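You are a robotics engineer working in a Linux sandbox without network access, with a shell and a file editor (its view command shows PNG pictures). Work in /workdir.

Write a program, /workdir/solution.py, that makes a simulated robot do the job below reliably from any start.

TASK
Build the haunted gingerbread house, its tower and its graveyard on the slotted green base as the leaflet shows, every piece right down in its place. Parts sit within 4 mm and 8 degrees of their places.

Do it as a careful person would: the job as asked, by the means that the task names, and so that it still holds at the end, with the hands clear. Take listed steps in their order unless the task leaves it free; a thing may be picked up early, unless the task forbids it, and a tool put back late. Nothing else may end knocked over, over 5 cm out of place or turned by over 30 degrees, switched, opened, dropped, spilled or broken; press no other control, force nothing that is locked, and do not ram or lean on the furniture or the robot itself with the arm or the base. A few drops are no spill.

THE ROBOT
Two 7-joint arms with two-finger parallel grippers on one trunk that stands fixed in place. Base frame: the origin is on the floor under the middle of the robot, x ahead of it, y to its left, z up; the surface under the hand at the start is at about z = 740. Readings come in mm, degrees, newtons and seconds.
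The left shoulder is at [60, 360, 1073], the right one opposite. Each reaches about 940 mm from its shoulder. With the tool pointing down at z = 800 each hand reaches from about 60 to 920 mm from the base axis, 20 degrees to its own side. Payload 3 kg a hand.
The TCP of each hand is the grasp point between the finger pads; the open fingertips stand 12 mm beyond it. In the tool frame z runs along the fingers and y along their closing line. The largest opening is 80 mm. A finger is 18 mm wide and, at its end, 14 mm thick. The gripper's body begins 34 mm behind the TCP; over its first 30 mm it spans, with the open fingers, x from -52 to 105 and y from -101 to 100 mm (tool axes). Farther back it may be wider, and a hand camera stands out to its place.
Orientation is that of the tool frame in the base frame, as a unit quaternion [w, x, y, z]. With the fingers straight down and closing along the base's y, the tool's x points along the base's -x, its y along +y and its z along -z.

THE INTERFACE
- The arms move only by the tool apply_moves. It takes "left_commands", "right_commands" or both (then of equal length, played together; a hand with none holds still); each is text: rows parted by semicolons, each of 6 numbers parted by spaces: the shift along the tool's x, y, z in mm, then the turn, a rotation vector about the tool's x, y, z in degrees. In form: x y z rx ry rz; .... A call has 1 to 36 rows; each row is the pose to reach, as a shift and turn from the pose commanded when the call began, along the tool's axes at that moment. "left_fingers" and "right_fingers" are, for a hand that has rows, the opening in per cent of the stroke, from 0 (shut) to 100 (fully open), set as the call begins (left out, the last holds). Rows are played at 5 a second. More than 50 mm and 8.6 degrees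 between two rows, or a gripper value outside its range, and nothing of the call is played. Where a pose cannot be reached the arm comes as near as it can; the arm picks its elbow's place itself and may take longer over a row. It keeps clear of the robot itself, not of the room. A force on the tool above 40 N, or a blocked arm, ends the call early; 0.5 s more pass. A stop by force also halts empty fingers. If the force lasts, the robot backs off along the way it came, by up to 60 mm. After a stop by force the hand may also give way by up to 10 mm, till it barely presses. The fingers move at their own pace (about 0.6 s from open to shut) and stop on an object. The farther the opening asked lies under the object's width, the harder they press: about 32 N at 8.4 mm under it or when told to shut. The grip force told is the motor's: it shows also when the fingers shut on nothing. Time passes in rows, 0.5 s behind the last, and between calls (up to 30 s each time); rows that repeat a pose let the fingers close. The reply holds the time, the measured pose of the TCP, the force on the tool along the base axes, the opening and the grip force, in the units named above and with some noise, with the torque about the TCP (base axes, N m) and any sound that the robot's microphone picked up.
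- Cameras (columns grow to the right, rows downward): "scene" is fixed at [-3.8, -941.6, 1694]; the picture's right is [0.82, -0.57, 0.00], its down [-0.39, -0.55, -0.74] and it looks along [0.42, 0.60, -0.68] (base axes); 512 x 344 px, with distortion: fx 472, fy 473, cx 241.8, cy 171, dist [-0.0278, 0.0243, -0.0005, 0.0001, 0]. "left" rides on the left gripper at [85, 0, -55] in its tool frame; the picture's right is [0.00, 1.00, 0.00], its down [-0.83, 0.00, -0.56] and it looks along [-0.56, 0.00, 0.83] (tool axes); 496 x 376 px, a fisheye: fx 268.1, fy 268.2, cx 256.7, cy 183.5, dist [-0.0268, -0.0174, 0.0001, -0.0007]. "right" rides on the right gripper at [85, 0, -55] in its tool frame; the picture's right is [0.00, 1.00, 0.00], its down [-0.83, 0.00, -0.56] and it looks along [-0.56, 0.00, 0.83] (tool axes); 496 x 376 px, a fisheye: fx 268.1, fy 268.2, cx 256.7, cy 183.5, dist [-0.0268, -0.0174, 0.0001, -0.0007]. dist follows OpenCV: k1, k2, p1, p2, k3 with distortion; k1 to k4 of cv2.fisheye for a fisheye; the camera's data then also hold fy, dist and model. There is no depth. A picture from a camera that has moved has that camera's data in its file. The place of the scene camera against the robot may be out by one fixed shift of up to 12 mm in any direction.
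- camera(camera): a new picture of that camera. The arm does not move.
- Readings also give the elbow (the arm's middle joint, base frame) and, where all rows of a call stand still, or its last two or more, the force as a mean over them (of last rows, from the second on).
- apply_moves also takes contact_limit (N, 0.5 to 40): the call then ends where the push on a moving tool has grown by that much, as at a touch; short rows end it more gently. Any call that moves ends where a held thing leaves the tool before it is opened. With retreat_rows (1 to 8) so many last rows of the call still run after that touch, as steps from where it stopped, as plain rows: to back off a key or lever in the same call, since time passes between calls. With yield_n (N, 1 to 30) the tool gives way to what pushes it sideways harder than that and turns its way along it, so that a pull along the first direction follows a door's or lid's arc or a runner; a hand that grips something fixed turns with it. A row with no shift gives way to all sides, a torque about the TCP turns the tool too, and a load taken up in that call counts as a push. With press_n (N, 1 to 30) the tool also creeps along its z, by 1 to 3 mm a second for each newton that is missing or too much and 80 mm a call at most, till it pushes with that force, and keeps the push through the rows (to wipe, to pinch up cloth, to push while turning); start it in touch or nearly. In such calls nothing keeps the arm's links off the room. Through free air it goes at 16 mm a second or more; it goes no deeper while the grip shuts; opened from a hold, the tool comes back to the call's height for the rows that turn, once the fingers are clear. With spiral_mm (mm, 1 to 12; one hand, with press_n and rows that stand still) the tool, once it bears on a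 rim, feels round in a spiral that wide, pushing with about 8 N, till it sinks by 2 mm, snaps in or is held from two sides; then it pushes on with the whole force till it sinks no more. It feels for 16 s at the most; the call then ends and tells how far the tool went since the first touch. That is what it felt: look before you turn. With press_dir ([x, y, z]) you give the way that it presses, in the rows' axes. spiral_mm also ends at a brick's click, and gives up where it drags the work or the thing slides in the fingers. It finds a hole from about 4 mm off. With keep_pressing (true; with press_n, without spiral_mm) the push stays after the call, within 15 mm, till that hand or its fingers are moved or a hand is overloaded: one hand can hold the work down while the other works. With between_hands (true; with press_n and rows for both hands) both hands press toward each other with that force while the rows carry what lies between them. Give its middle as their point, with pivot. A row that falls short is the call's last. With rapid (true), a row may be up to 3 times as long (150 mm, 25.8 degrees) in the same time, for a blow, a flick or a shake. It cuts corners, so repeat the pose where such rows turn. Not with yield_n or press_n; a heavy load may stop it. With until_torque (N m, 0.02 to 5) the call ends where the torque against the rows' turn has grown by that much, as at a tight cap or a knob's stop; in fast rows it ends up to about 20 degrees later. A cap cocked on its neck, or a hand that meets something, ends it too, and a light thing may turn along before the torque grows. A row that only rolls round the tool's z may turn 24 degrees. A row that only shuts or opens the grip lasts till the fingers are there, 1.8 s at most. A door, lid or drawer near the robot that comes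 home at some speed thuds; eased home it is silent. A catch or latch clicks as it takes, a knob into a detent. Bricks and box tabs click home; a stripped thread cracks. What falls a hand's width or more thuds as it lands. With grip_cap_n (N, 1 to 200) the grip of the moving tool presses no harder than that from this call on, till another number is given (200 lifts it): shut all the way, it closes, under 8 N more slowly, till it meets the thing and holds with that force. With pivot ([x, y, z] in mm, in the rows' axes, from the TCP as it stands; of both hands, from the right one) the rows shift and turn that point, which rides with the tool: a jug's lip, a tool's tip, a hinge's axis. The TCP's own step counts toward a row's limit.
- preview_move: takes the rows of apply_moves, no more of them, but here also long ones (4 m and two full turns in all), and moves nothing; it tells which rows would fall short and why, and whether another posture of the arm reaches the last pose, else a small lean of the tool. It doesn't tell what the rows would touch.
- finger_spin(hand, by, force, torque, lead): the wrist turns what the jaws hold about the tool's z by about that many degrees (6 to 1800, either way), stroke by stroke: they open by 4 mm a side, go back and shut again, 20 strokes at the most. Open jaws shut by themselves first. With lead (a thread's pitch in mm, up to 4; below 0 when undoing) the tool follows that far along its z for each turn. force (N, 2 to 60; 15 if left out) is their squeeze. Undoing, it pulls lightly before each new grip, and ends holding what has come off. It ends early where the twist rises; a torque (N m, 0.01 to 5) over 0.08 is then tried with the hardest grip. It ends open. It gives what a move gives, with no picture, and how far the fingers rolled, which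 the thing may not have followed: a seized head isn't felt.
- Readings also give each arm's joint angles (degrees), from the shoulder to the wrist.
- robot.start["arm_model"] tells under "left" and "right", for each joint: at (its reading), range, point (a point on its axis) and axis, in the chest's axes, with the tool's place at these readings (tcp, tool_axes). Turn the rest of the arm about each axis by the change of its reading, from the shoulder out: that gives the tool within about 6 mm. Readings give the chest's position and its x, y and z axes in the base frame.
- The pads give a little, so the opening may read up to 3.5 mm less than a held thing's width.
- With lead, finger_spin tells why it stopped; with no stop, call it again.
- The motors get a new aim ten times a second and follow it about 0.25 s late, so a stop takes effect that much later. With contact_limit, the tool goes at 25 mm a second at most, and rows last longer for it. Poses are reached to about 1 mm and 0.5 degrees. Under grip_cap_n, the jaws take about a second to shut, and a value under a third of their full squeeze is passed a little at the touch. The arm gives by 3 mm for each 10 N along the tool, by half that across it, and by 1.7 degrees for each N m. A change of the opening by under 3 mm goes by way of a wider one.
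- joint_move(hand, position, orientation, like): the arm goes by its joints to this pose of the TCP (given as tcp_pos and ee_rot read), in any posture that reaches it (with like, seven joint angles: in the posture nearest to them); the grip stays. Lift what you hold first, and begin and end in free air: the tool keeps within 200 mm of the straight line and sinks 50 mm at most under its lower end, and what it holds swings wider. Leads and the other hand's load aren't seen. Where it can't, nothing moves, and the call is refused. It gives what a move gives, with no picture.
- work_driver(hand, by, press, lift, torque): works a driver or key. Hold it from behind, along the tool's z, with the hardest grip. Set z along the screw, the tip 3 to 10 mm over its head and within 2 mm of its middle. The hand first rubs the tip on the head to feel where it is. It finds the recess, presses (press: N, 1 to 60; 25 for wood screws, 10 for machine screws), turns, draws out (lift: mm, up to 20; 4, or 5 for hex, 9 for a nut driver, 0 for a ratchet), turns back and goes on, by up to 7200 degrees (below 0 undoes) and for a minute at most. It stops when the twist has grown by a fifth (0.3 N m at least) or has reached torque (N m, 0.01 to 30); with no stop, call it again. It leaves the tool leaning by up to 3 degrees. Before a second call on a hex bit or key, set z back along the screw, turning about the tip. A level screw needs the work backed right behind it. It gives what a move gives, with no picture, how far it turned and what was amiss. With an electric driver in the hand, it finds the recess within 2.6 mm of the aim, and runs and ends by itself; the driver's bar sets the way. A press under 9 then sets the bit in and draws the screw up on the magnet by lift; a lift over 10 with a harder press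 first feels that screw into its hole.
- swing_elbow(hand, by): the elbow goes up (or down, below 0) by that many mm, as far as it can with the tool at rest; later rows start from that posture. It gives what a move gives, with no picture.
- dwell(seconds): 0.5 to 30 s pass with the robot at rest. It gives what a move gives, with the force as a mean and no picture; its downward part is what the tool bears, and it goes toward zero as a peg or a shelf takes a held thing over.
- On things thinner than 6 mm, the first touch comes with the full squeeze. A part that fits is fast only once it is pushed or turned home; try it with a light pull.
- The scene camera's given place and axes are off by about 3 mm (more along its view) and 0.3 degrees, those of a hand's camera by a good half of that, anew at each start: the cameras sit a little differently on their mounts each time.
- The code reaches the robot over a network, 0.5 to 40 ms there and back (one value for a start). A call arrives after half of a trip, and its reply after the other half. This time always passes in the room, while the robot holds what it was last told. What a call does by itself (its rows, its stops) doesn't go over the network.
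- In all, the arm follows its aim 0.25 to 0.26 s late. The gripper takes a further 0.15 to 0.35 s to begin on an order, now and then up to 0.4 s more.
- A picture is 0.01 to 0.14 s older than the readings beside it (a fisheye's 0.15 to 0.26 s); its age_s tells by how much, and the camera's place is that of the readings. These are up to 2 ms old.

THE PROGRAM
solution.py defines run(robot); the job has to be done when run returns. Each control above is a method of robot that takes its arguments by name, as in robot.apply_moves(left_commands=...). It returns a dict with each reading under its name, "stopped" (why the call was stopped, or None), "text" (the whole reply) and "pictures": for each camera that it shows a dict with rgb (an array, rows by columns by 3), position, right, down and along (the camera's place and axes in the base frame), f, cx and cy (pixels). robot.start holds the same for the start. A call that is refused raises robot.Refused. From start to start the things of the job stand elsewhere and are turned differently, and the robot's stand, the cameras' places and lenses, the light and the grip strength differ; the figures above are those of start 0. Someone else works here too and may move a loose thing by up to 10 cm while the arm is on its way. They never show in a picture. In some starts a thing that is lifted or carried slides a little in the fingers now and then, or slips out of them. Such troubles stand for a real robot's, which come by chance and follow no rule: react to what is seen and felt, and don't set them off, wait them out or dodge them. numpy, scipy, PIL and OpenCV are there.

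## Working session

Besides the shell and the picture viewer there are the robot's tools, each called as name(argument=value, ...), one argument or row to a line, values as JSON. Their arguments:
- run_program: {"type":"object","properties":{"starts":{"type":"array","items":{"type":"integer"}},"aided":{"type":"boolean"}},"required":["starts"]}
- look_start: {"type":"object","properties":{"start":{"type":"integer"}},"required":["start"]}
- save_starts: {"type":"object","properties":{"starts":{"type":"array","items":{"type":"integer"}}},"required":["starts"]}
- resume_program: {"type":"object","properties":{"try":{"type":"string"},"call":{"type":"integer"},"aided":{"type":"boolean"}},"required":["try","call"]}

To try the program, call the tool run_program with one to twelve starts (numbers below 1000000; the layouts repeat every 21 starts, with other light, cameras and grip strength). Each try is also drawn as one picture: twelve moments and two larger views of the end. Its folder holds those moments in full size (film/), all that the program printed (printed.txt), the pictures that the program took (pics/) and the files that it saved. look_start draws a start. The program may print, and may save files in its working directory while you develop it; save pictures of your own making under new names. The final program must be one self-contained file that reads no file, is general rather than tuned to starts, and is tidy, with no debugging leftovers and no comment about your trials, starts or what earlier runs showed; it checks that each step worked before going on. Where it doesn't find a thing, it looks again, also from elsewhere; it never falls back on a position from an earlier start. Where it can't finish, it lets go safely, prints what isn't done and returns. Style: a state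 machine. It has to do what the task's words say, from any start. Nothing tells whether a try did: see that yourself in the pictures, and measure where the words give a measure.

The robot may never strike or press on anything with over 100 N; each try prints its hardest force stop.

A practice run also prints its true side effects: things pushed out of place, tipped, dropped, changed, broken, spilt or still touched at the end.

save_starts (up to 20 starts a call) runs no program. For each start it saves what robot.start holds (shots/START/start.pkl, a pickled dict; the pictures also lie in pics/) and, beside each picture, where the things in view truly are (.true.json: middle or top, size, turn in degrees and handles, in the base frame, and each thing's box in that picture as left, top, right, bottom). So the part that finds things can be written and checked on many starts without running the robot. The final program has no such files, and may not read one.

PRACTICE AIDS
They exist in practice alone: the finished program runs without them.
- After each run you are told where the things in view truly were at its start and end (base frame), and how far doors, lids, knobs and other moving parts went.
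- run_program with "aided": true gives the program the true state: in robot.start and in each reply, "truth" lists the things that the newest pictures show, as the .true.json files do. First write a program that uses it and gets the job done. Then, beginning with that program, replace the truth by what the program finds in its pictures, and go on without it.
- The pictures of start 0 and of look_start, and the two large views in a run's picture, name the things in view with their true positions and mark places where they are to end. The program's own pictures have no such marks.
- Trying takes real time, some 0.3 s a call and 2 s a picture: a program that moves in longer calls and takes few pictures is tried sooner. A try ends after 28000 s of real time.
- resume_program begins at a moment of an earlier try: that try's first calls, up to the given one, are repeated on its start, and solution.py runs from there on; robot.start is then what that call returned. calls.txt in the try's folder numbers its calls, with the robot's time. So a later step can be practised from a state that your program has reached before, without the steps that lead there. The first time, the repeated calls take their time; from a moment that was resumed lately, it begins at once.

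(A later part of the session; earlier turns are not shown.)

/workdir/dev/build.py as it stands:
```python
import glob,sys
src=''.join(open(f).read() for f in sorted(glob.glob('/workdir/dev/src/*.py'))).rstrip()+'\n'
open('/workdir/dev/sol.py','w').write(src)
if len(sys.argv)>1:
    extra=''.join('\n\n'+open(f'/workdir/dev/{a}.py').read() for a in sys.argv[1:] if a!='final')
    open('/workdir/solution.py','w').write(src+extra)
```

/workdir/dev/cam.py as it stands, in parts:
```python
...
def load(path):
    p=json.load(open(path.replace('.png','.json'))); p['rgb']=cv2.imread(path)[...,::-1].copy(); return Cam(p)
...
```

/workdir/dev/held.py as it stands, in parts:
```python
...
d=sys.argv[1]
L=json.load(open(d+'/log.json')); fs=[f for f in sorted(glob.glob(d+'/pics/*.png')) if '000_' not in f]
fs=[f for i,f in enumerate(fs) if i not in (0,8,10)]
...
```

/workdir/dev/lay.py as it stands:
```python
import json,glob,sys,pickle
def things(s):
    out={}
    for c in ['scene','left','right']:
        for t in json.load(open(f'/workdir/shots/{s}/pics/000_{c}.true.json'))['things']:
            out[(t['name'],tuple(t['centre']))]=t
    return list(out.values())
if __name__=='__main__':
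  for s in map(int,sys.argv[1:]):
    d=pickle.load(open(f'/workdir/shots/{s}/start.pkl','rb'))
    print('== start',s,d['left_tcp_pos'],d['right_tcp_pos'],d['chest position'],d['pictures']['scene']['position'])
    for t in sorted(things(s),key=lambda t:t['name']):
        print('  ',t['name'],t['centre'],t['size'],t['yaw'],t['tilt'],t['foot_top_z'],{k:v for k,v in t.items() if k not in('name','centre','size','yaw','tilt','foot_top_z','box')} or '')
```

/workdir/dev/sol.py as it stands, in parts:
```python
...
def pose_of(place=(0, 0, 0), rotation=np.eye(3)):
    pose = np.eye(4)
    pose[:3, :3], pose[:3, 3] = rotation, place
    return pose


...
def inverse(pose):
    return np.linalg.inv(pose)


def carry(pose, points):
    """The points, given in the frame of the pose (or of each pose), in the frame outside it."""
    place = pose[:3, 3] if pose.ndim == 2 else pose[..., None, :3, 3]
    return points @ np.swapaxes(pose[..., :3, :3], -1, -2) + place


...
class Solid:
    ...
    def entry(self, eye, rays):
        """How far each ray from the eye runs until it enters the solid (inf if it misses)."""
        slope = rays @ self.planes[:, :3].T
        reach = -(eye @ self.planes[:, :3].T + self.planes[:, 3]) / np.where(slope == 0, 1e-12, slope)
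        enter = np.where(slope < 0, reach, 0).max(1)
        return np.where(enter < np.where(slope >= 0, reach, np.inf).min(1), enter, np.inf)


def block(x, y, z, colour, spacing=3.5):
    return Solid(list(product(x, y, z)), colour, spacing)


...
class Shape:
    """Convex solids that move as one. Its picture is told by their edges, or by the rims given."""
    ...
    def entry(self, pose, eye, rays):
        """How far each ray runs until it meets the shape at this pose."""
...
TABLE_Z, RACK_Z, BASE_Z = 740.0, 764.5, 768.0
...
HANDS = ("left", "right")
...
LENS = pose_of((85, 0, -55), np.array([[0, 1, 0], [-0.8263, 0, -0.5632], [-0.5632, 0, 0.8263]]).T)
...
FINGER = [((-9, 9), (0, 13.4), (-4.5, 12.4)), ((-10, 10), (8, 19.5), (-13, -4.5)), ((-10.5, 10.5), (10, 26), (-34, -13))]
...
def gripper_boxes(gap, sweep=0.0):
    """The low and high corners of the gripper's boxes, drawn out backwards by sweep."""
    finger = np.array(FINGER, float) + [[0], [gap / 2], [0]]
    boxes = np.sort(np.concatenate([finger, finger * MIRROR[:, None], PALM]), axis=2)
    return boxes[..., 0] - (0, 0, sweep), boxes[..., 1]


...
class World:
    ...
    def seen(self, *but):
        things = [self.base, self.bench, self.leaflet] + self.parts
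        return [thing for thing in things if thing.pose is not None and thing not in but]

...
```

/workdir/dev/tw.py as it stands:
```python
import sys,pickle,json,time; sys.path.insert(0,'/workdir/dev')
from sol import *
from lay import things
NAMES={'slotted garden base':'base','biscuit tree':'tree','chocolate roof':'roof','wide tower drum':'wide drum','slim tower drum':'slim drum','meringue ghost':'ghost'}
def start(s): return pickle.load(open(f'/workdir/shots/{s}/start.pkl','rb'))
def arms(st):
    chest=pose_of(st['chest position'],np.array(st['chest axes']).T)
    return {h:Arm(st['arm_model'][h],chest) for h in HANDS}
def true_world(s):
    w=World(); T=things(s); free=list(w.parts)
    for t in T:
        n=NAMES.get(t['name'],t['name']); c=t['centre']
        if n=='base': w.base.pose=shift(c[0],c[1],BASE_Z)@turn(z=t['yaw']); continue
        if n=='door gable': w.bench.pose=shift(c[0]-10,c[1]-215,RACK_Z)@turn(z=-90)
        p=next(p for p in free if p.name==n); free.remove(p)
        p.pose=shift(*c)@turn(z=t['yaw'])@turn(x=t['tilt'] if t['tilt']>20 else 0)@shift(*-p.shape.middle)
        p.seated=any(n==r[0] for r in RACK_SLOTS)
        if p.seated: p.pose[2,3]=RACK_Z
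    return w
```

View /workdir/dev/a.png

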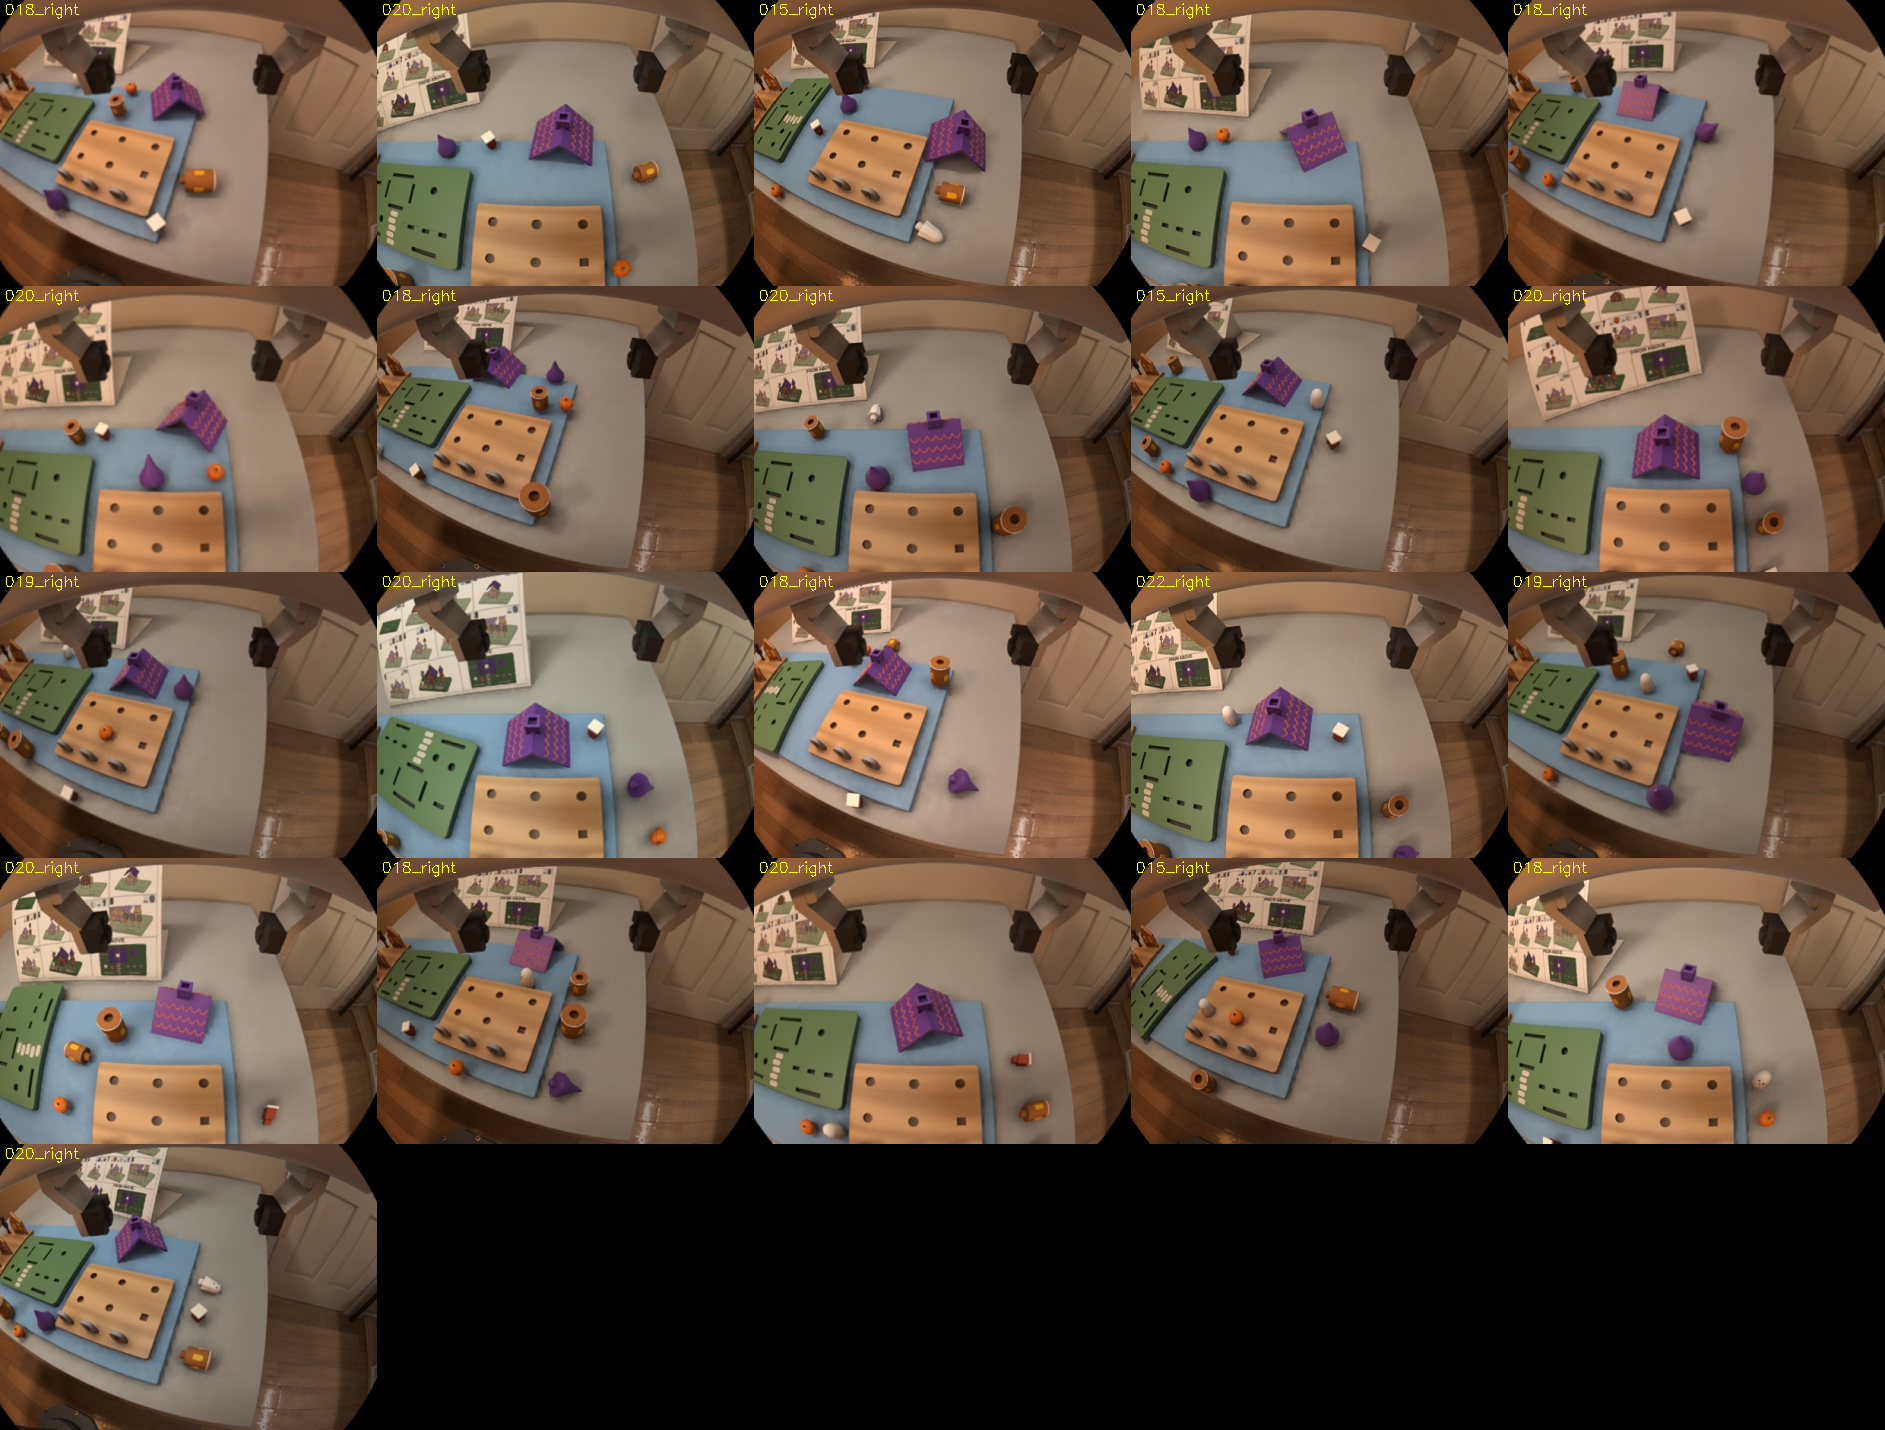

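```bash
cd /workdir && git init -q 2>/dev/null; cat runs/012_start43/pics/002_left.json; ls runs/012_start43/pics | head -30; cat > dev/src/60_view.py <<'E'
# ----------------------------------------------------------------------------------------------
# Pictures
# ----------------------------------------------------------------------------------------------

@lru_cache(maxsize=32)
def gripper_shape(gap):
    """The fingers at this gap and the hand, for telling what they hide."""
    low, high = gripper_boxes(gap)
    return Shape([block(*zip(a, b), GREY, 100) for a, b in zip(low - 1, high + 1)][:2 * len(FINGER) + 4])


class View:
    """A hand camera's picture. mounts holds each camera's true pose in the frame given for it."""

    def __init__(self, picture, hand, mounts, grippers):
        self.hand, self.mounts, self.grippers = hand, mounts, grippers
        axes = Rotation.from_matrix(np.array([picture["right"], picture["down"], picture["along"]]).T)
        self.given = pose_of(picture["position"], axes.as_matrix())
        self.focal, self.centre = np.array([picture["f"], picture["fy"]]), np.array([picture["cx"], picture["cy"]])
        self.bend = np.r_[np.array(picture["dist"])[::-1], 1.0]
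        self.rgb = cv2.GaussianBlur(np.asarray(picture["rgb"], np.float32), (0, 0), 0.6)

    @property
    def pose(self):
        return self.given @ self.mounts[self.hand]

    @property
    def eye(self):
        return self.pose[:3, 3]

    def pixels(self, points):
        local = carry(inverse(self.pose), points)
        off_axis = np.maximum(np.hypot(local[..., :1], local[..., 1:2]), 1e-9)
        angle = np.minimum(np.arctan2(off_axis, local[..., 2:]), 1.4)
        return local[..., :2] / off_axis * angle * np.polyval(self.bend, angle ** 2) * self.focal + self.centre

    def rays(self, pixels):
        flat = (pixels - self.centre) / self.focal
        angle = bent = np.maximum(np.linalg.norm(flat, axis=-1, keepdims=True), 1e-9)
        for _ in range(8):
            angle = np.minimum(bent / np.polyval(self.bend, angle ** 2), 1.4)
        return np.concatenate([flat / bent * np.sin(angle), np.cos(angle)], -1) @ self.pose[:3, :3].T


E
python dev/build.py; cat > dev/data.py <<'E'
from tw import *
import glob
def pic(f):
    p=json.load(open(f.replace('.png','.json'))); p['rgb']=cv2.imread(f)[...,::-1].copy(); return p
def survey(s):
    d=glob.glob(f'/workdir/runs/01[23]_start{s}')[0]
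    mounts={h:np.eye(4) for h in HANDS}; V=[]
    for f in sorted(glob.glob(d+'/pics/*.png')):
        if 'scene' in f: continue
        h=f.split('_')[-1][:-4]; p=pic(f)
        T=pose_of(p['position'],np.array([p['right'],p['down'],p['along']]).T)@inverse(LENS)
        v=View(p,h,mounts,[(gripper_shape(80),T)]); v.file=f; V.append(v)
    return V
def labels(v,w,step=2):
    "solid colour id per pixel, thing index"
    g=np.stack(np.meshgrid(np.arange(0,496,step),np.arange(0,376,step)),-1); rays=v.rays(g.reshape(-1,2).astype(float))
    depth=np.where(rays[:,2]<0,(TABLE_Z-v.eye[2])/np.minimum(rays[:,2],-1e-6),np.inf)
    P=carry(inverse(w.bench.pose),v.eye+rays*np.minimum(depth,5000)[:,None]); lab=np.where((np.abs(P[:,0])<520)&(P[:,1]>-195)&(P[:,1]<185),GREY,-1)
    for t in w.seen():
        e,r=carry(inverse(t.pose),v.eye),rays@t.pose[:3,:3]
        near=np.nonzero(np.linalg.norm(np.cross(r,t.shape.middle-e),axis=1)<t.shape.radius)[0]
        if not len(near): continue
        for so in t.shape.solids:
            d=so.entry(e,r[near]); m=d<depth[near]; depth[near[m]]=d[m]; lab[near[m]]=so.colour if not getattr(t,'skip',0) else -1
    for sh,T in v.grippers: lab[sh.entry(T,v.eye,rays)<depth]=-1
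    lab[np.linalg.norm(g.reshape(-1,2)-v.centre,axis=1)>245]=-1
    return lab.reshape(g.shape[:2])
E
cat > dev/col1.py <<'E'
from data import *
for s in (43,44,54,55,59):
    w=true_world(s%21)
    for v in survey(s):
        L=labels(v,w); f=np.log(v.rgb[::2,::2]+4); F=np.stack([f[...,0]-f[...,1],f[...,2]-f[...,1],f[...,1]],-1)
        o=''
        for c in (GREY,BLUE,GREEN,WOOD):
            m=cv2.erode((L==c).astype(np.uint8),np.ones((3,3)))>0
            o+=' | '+(' '.join('%5.2f'%x for x in np.median(F[m],0)) if m.sum()>50 else ' '*17)
        print(s,v.hand[0],o)
E
cd dev; python col1.py
```

```text
{"position": [367.9, 132.2, 1076.2], "right": [-0.1754, 0.9845, 0.0017], "down": [0.813, 0.1438, 0.5642], "along": [0.5551, 0.1003, -0.8257], "f": 268.1, "cx": 256.7, "cy": 183.5, "fy": 268.2, "dist": [-0.0268, -0.0174, 0.0001, -0.0007], "model": "fisheye", "age_s": 0.237}000_left.json
000_left.png
000_right.json
000_right.png
000_scene.json
000_scene.png
002_left.json
002_left.png
004_left.json
004_left.png
007_left.json
007_left.png
009_left.json
009_left.png
012_left.json
012_left.png
015_right.json
015_right.png
018_right.json
018_right.png
020_right.json
020_right.png
022_right.json
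022_right.png
025_right.json
025_right.png
43 l  |  0.17 -0.19  5.04 | -0.10  0.04  5.02 | -0.11 -0.41  4.86 |  0.37 -0.44  4.98
43 r  |  0.17 -0.15  4.75 | -0.06  0.06  4.76 | -0.04 -0.38  4.68 |  0.38 -0.43  4.80
43 l  |  0.16 -0.19  5.02 | -0.10  0.04  5.02 | -0.10 -0.39  4.92 |  0.39 -0.50  4.89
43 l  |  0.16 -0.19  5.04 | -0.09  0.03  5.00 | -0.10 -0.41  4.81 |  0.37 -0.43  4.89
43 l  |  0.18 -0.20  5.01 | -0.11  0.04  5.01 | -0.09 -0.38  4.87 |  0.36 -0.41  4.90
43 l  |  0.16 -0.17  4.76 | -0.12  0.05  4.82 | -0.08 -0.37  4.75 |  0.37 -0.42  4.68
43 l  |  0.17 -0.18  4.87 | -0.12  0.05  4.89 | -0.04 -0.34  4.76 |  0.40 -0.53  4.78
43 r  |  0.18 -0.15  4.82 | -0.06  0.05  4.87 | -0.05 -0.38  4.76 |  0.40 -0.49  4.86
43 r  |  0.17 -0.15  4.95 | -0.07  0.06  4.91 | -0.07 -0.46  4.71 |  0.37 -0.43  4.97
43 r  |  0.17 -0.15  4.82 | -0.08  0.07  4.90 | -0.05 -0.41  4.74 |  0.37 -0.41  4.85
43 r  |  0.21 -0.17  4.69 | -0.07  0.07  4.73 | -0.02 -0.39  4.61 |  0.41 -0.46  4.65
43 r  |  0.20 -0.16  4.68 | -0.07  0.06  4.74 | -0.01 -0.33  4.67 |  0.41 -0.46  4.66
44 l  |  0.18 -0.21  4.84 | -0.09  0.03  4.69 | -0.11 -0.40  4.69 |  0.39 -0.47  4.75
44 r  |  0.11 -0.14  4.79 | -0.14  0.07  4.84 | -0.12 -0.38  4.74 |  0.31 -0.42  4.93
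44 l  |  0.18 -0.20  4.79 | -0.09  0.03  4.77 | -0.10 -0.39  4.70 |  0.39 -0.51  4.75
44 l  |  0.17 -0.21  4.99 | -0.08  0.02  4.90 | -0.11 -0.42  4.77 |  0.38 -0.43  4.81
44 l  |  0.19 -0.21  4.76 | -0.11  0.04  4.73 | -0.09 -0.38  4.63 |  0.38 -0.43  4.62
44 l  |  0.17 -0.19  4.71 | -0.11  0.04  4.70 | -0.07 -0.35  4.72 |  0.37 -0.43  4.63
44 l  |  0.19 -0.21  4.80 | -0.13  0.06  4.73 | -0.04 -0.35  4.54 |  0.41 -0.55  4.66
44 r  |  0.11 -0.15  4.92 | -0.14  0.06  4.98 | -0.13 -0.38  4.91 |  0.34 -0.48  4.91
44 r  |  0.10 -0.14  4.94 | -0.14  0.07  4.98 | -0.15 -0.45  4.81 |  0.31 -0.43  4.97
44 r  |  0.11 -0.14  4.78 | -0.16  0.09  4.97 | -0.13 -0.41  4.82 |  0.31 -0.41  4.85
44 r  |  0.14 -0.17  4.81 | -0.16  0.08  4.85 | -0.09 -0.39  4.76 |  0.34 -0.45  4.71
44 r  |  0.12 -0.15  4.78 | -0.15  0.06  4.78 | -0.11 -0.34  4.70 |  0.35 -0.45  4.61
54 l  |  0.22 -0.22  4.87 | -0.04  0.01  4.88 | -0.05 -0.44  4.74 |  0.43 -0.50  4.82
54 r  |  0.05 -0.10  5.01 | -0.20  0.10  5.03 | -0.20 -0.36  4.92 |  0.25 -0.41  5.09
54 l  |  0.22 -0.22  4.89 | -0.04  0.01  4.92 | -0.05 -0.44  4.82 |  0.44 -0.54  4.83
54 l  |  0.22 -0.22  4.88 | -0.04  0.01  4.84 | -0.05 -0.45  4.69 |  0.43 -0.47  4.76
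54 l  |  0.24 -0.23  4.76 | -0.05  0.01  4.79 | -0.04 -0.42  4.71 |  0.43 -0.46  4.69
54 l  |  0.22 -0.20  4.67 | -0.05  0.01  4.68 | -0.02 -0.40  4.72 |  0.42 -0.46  4.58
54 l  |  0.23 -0.22  4.77 | -0.04  0.01  4.71 |  0.01 -0.38  4.66 |  0.46 -0.56  4.74
54 r  |  0.05 -0.10  4.91 | -0.19  0.10  4.95 | -0.19 -0.35  4.84 |  0.27 -0.44  4.94
54 r  |  0.03 -0.10  5.08 | -0.20  0.11  5.01 | -0.21 -0.41  4.86 |  0.25 -0.39  5.09
54 r  |  0.03 -0.10  4.96 | -0.21  0.12  5.03 | -0.20 -0.37  4.88 |  0.24 -0.36  5.00
54 r  |  0.07 -0.12  4.80 | -0.20  0.11  4.82 | -0.16 -0.34  4.75 |  0.28 -0.41  4.77
54 r  |  0.06 -0.11  4.80 | -0.20  0.10  4.73 | -0.15 -0.29  4.80 |  0.27 -0.40  4.77
55 l  |  0.18 -0.20  4.94 | -0.08  0.04  4.86 | -0.08 -0.38  4.67 |  0.39 -0.48  4.81
55 r  |  0.16 -0.13  5.00 | -0.09  0.08  5.05 | -0.05 -0.40  4.81 |  0.39 -0.47  4.98
55 l  |  0.18 -0.20  4.93 | -0.11  0.05  4.86 | -0.04 -0.31  4.79 |  0.40 -0.51  4.79
55 l  |  0.18 -0.20  4.93 | -0.06  0.02  4.80 | -0.09 -0.41  4.69 |  0.39 -0.43  4.70
55 l  |  0.19 -0.20  4.91 | -0.09  0.05  4.88 | -0.08 -0.39  4.74 |  0.38 -0.41  4.73
55 l  |  0.15 -0.17  4.62 | -0.11  0.06  4.94 | -0.06 -0.38  4.66 |  0.38 -0.42  4.67
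55 l  |  0.19 -0.20  4.91 | -0.10  0.06  4.69 | -0.03 -0.45  4.47 |  0.42 -0.54  4.67
55 r  |  0.16 -0.14  5.03 | -0.09  0.08  5.12 | -0.05 -0.36  4.99 |  0.39 -0.47  5.02
55 r  |  0.15 -0.13  5.04 | -0.08  0.08  5.06 | -0.09 -0.47  4.87 |  0.36 -0.42  5.06
55 r  |  0.16 -0.13  4.94 | -0.09  0.09  5.09 | -0.10 -0.44  4.91 |  0.36 -0.40  5.01
55 r  |  0.20 -0.16  4.93 | -0.09  0.08  5.02 | -0.04 -0.45  4.88 |  0.39 -0.44  4.89
55 r  |  0.17 -0.14  4.96 | -0.10  0.08  5.01 | -0.05 -0.36  4.78 |  0.40 -0.44  4.78
59 l  |  0.22 -0.23  4.85 | -0.06  0.01  4.83 | -0.07 -0.43  4.59 |  0.44 -0.51  4.75
59 r  |  0.14 -0.16  4.70 | -0.12  0.06  4.73 | -0.06 -0.39  4.55 |  0.37 -0.45  4.61
59 l  |  0.21 -0.22  4.87 | -0.06  0.02  4.84 | -0.07 -0.41  4.75 |  0.44 -0.53  4.65
59 l  |  0.22 -0.23  4.84 | -0.05  0.01  4.77 | -0.06 -0.42  4.53 |  0.43 -0.47  4.66
59 l  |  0.23 -0.24  4.91 | -0.08  0.03  4.88 | -0.06 -0.39  4.72 |  0.41 -0.45  4.78
59 l  |  0.20 -0.20  4.75 | -0.08  0.03  4.77 | -0.05 -0.38  4.64 |  0.41 -0.44  4.60
59 l  |  0.22 -0.23  4.84 | -0.10  0.05  4.82 | -0.02 -0.37  4.64 |  0.45 -0.56  4.65
59 r  |  0.15 -0.17  4.72 | -0.10  0.04  4.76 | -0.08 -0.39  4.63 |  0.38 -0.51  4.77
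59 r  |  0.14 -0.16  4.76 | -0.10  0.05  4.73 | -0.09 -0.48  4.49 |  0.35 -0.46  4.79
59 r  |  0.14 -0.16  4.75 | -0.13  0.06  4.84 | -0.08 -0.43  4.61 |  0.35 -0.43  4.77
59 r  |  0.19 -0.20  4.66 | -0.13  0.06  4.73 | -0.05 -0.42  4.52 |  0.38 -0.49  4.60
59 r  |  0.17 -0.19  4.69 | -0.11  0.05  4.69 | -0.04 -0.33  4.59 |  0.38 -0.47  4.53
```

```bash
cd /workdir/dev && cat > col2.py <<'E'
from data import *
from collections import defaultdict
D=defaultdict(list); REF={GREY:(.16,-.18),BLUE:(-.10,.05),GREEN:(-.08,-.40),WOOD:(.37,-.45)}
rng=np.random.default_rng(0)
for s in range(43,64,2):
    w=true_world(s%21)
    for p in w.parts:
        if p.pose is not None and p.pose[2,2]<.9: p.skip=1
    V=survey(s); LF=[]
    for v in V:
        f=np.log(v.rgb[::2,::2]+4); LF.append((labels(v,w),np.stack([f[...,0]-f[...,1],f[...,2]-f[...,1],f[...,1]],-1)))
    for h in HANDS:
        off=np.mean([np.median(np.concatenate([F[L==c][:,:2] for v,(L,F) in zip(V,LF) if v.hand==h]),0)-REF[c] for c in REF],0)
        for v,(L,F) in zip(V,LF):
            if v.hand!=h: continue
            F=F-[*off,np.median(F[L==BLUE][:,2])]
            for c in range(14):
                m=cv2.erode((L==c).astype(np.uint8),np.ones((2,2) if c>3 else (5,5)))>0
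                x=F[m]; D[c].append(x[rng.permutation(len(x))[:400]])
D={c:np.concatenate(x) for c,x in D.items()}; pickle.dump(D,open('/tmp/cols.pkl','wb'))
ims=[]
for c,x in D.items():
    if len(x)<10: continue
    print(c,len(x),np.percentile(x,[16,50,84],axis=0).T.round(2).tolist())
    H=np.histogram2d(x[:,1],x[:,0],bins=130,range=[[-1.6,1.0],[-.8,1.8]])[0]; H2=np.histogram2d(x[:,2],x[:,0],bins=130,range=[[-1.9,.7],[-.8,1.8]])[0]
    im=np.vstack([(255*(a/a.max())**.4).astype(np.uint8) for a in (H,H2)]); im=cv2.resize(im,None,fx=1.5,fy=1.5); im[:,60]=80; im[120]=80; im[195+142]=80; im[:,0]=255; cv2.putText(im,str(c),(5,15),0,.5,255); ims.append(im)
cv2.imwrite('a.png',np.hstack(ims))
E
python col2.py
```

```text
0 50694 [[0.14, 0.17, 0.19], [-0.22, -0.18, -0.16], [-0.16, -0.0, 0.11]]
1 51600 [[-0.14, -0.11, -0.08], [0.02, 0.05, 0.07], [-0.12, 0.03, 0.13]]
2 51600 [[0.34, 0.37, 0.42], [-0.53, -0.47, -0.4], [-0.24, -0.04, 0.1]]
3 51600 [[-0.12, -0.09, -0.04], [-0.48, -0.4, -0.33], [-0.26, -0.12, -0.02]]
5 46827 [[0.47, 0.62, 0.84], [-1.41, -0.79, -0.47], [-1.16, -0.78, -0.29]]
6 37065 [[0.46, 0.58, 0.66], [0.24, 0.48, 0.61], [-1.0, -0.73, -0.44]]
8 2390 [[0.11, 0.15, 0.19], [-0.21, -0.18, -0.16], [0.17, 0.44, 0.54]]
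9 901 [[0.29, 0.78, 0.94], [-0.46, -0.33, -0.11], [-1.63, -1.32, -0.63]]
10 19903 [[0.2, 0.3, 0.39], [-0.46, -0.32, -0.21], [-0.65, -0.22, 0.06]]
11 5148 [[0.21, 0.51, 0.69], [-0.54, -0.29, -0.1], [-1.87, -1.47, -0.58]]
```

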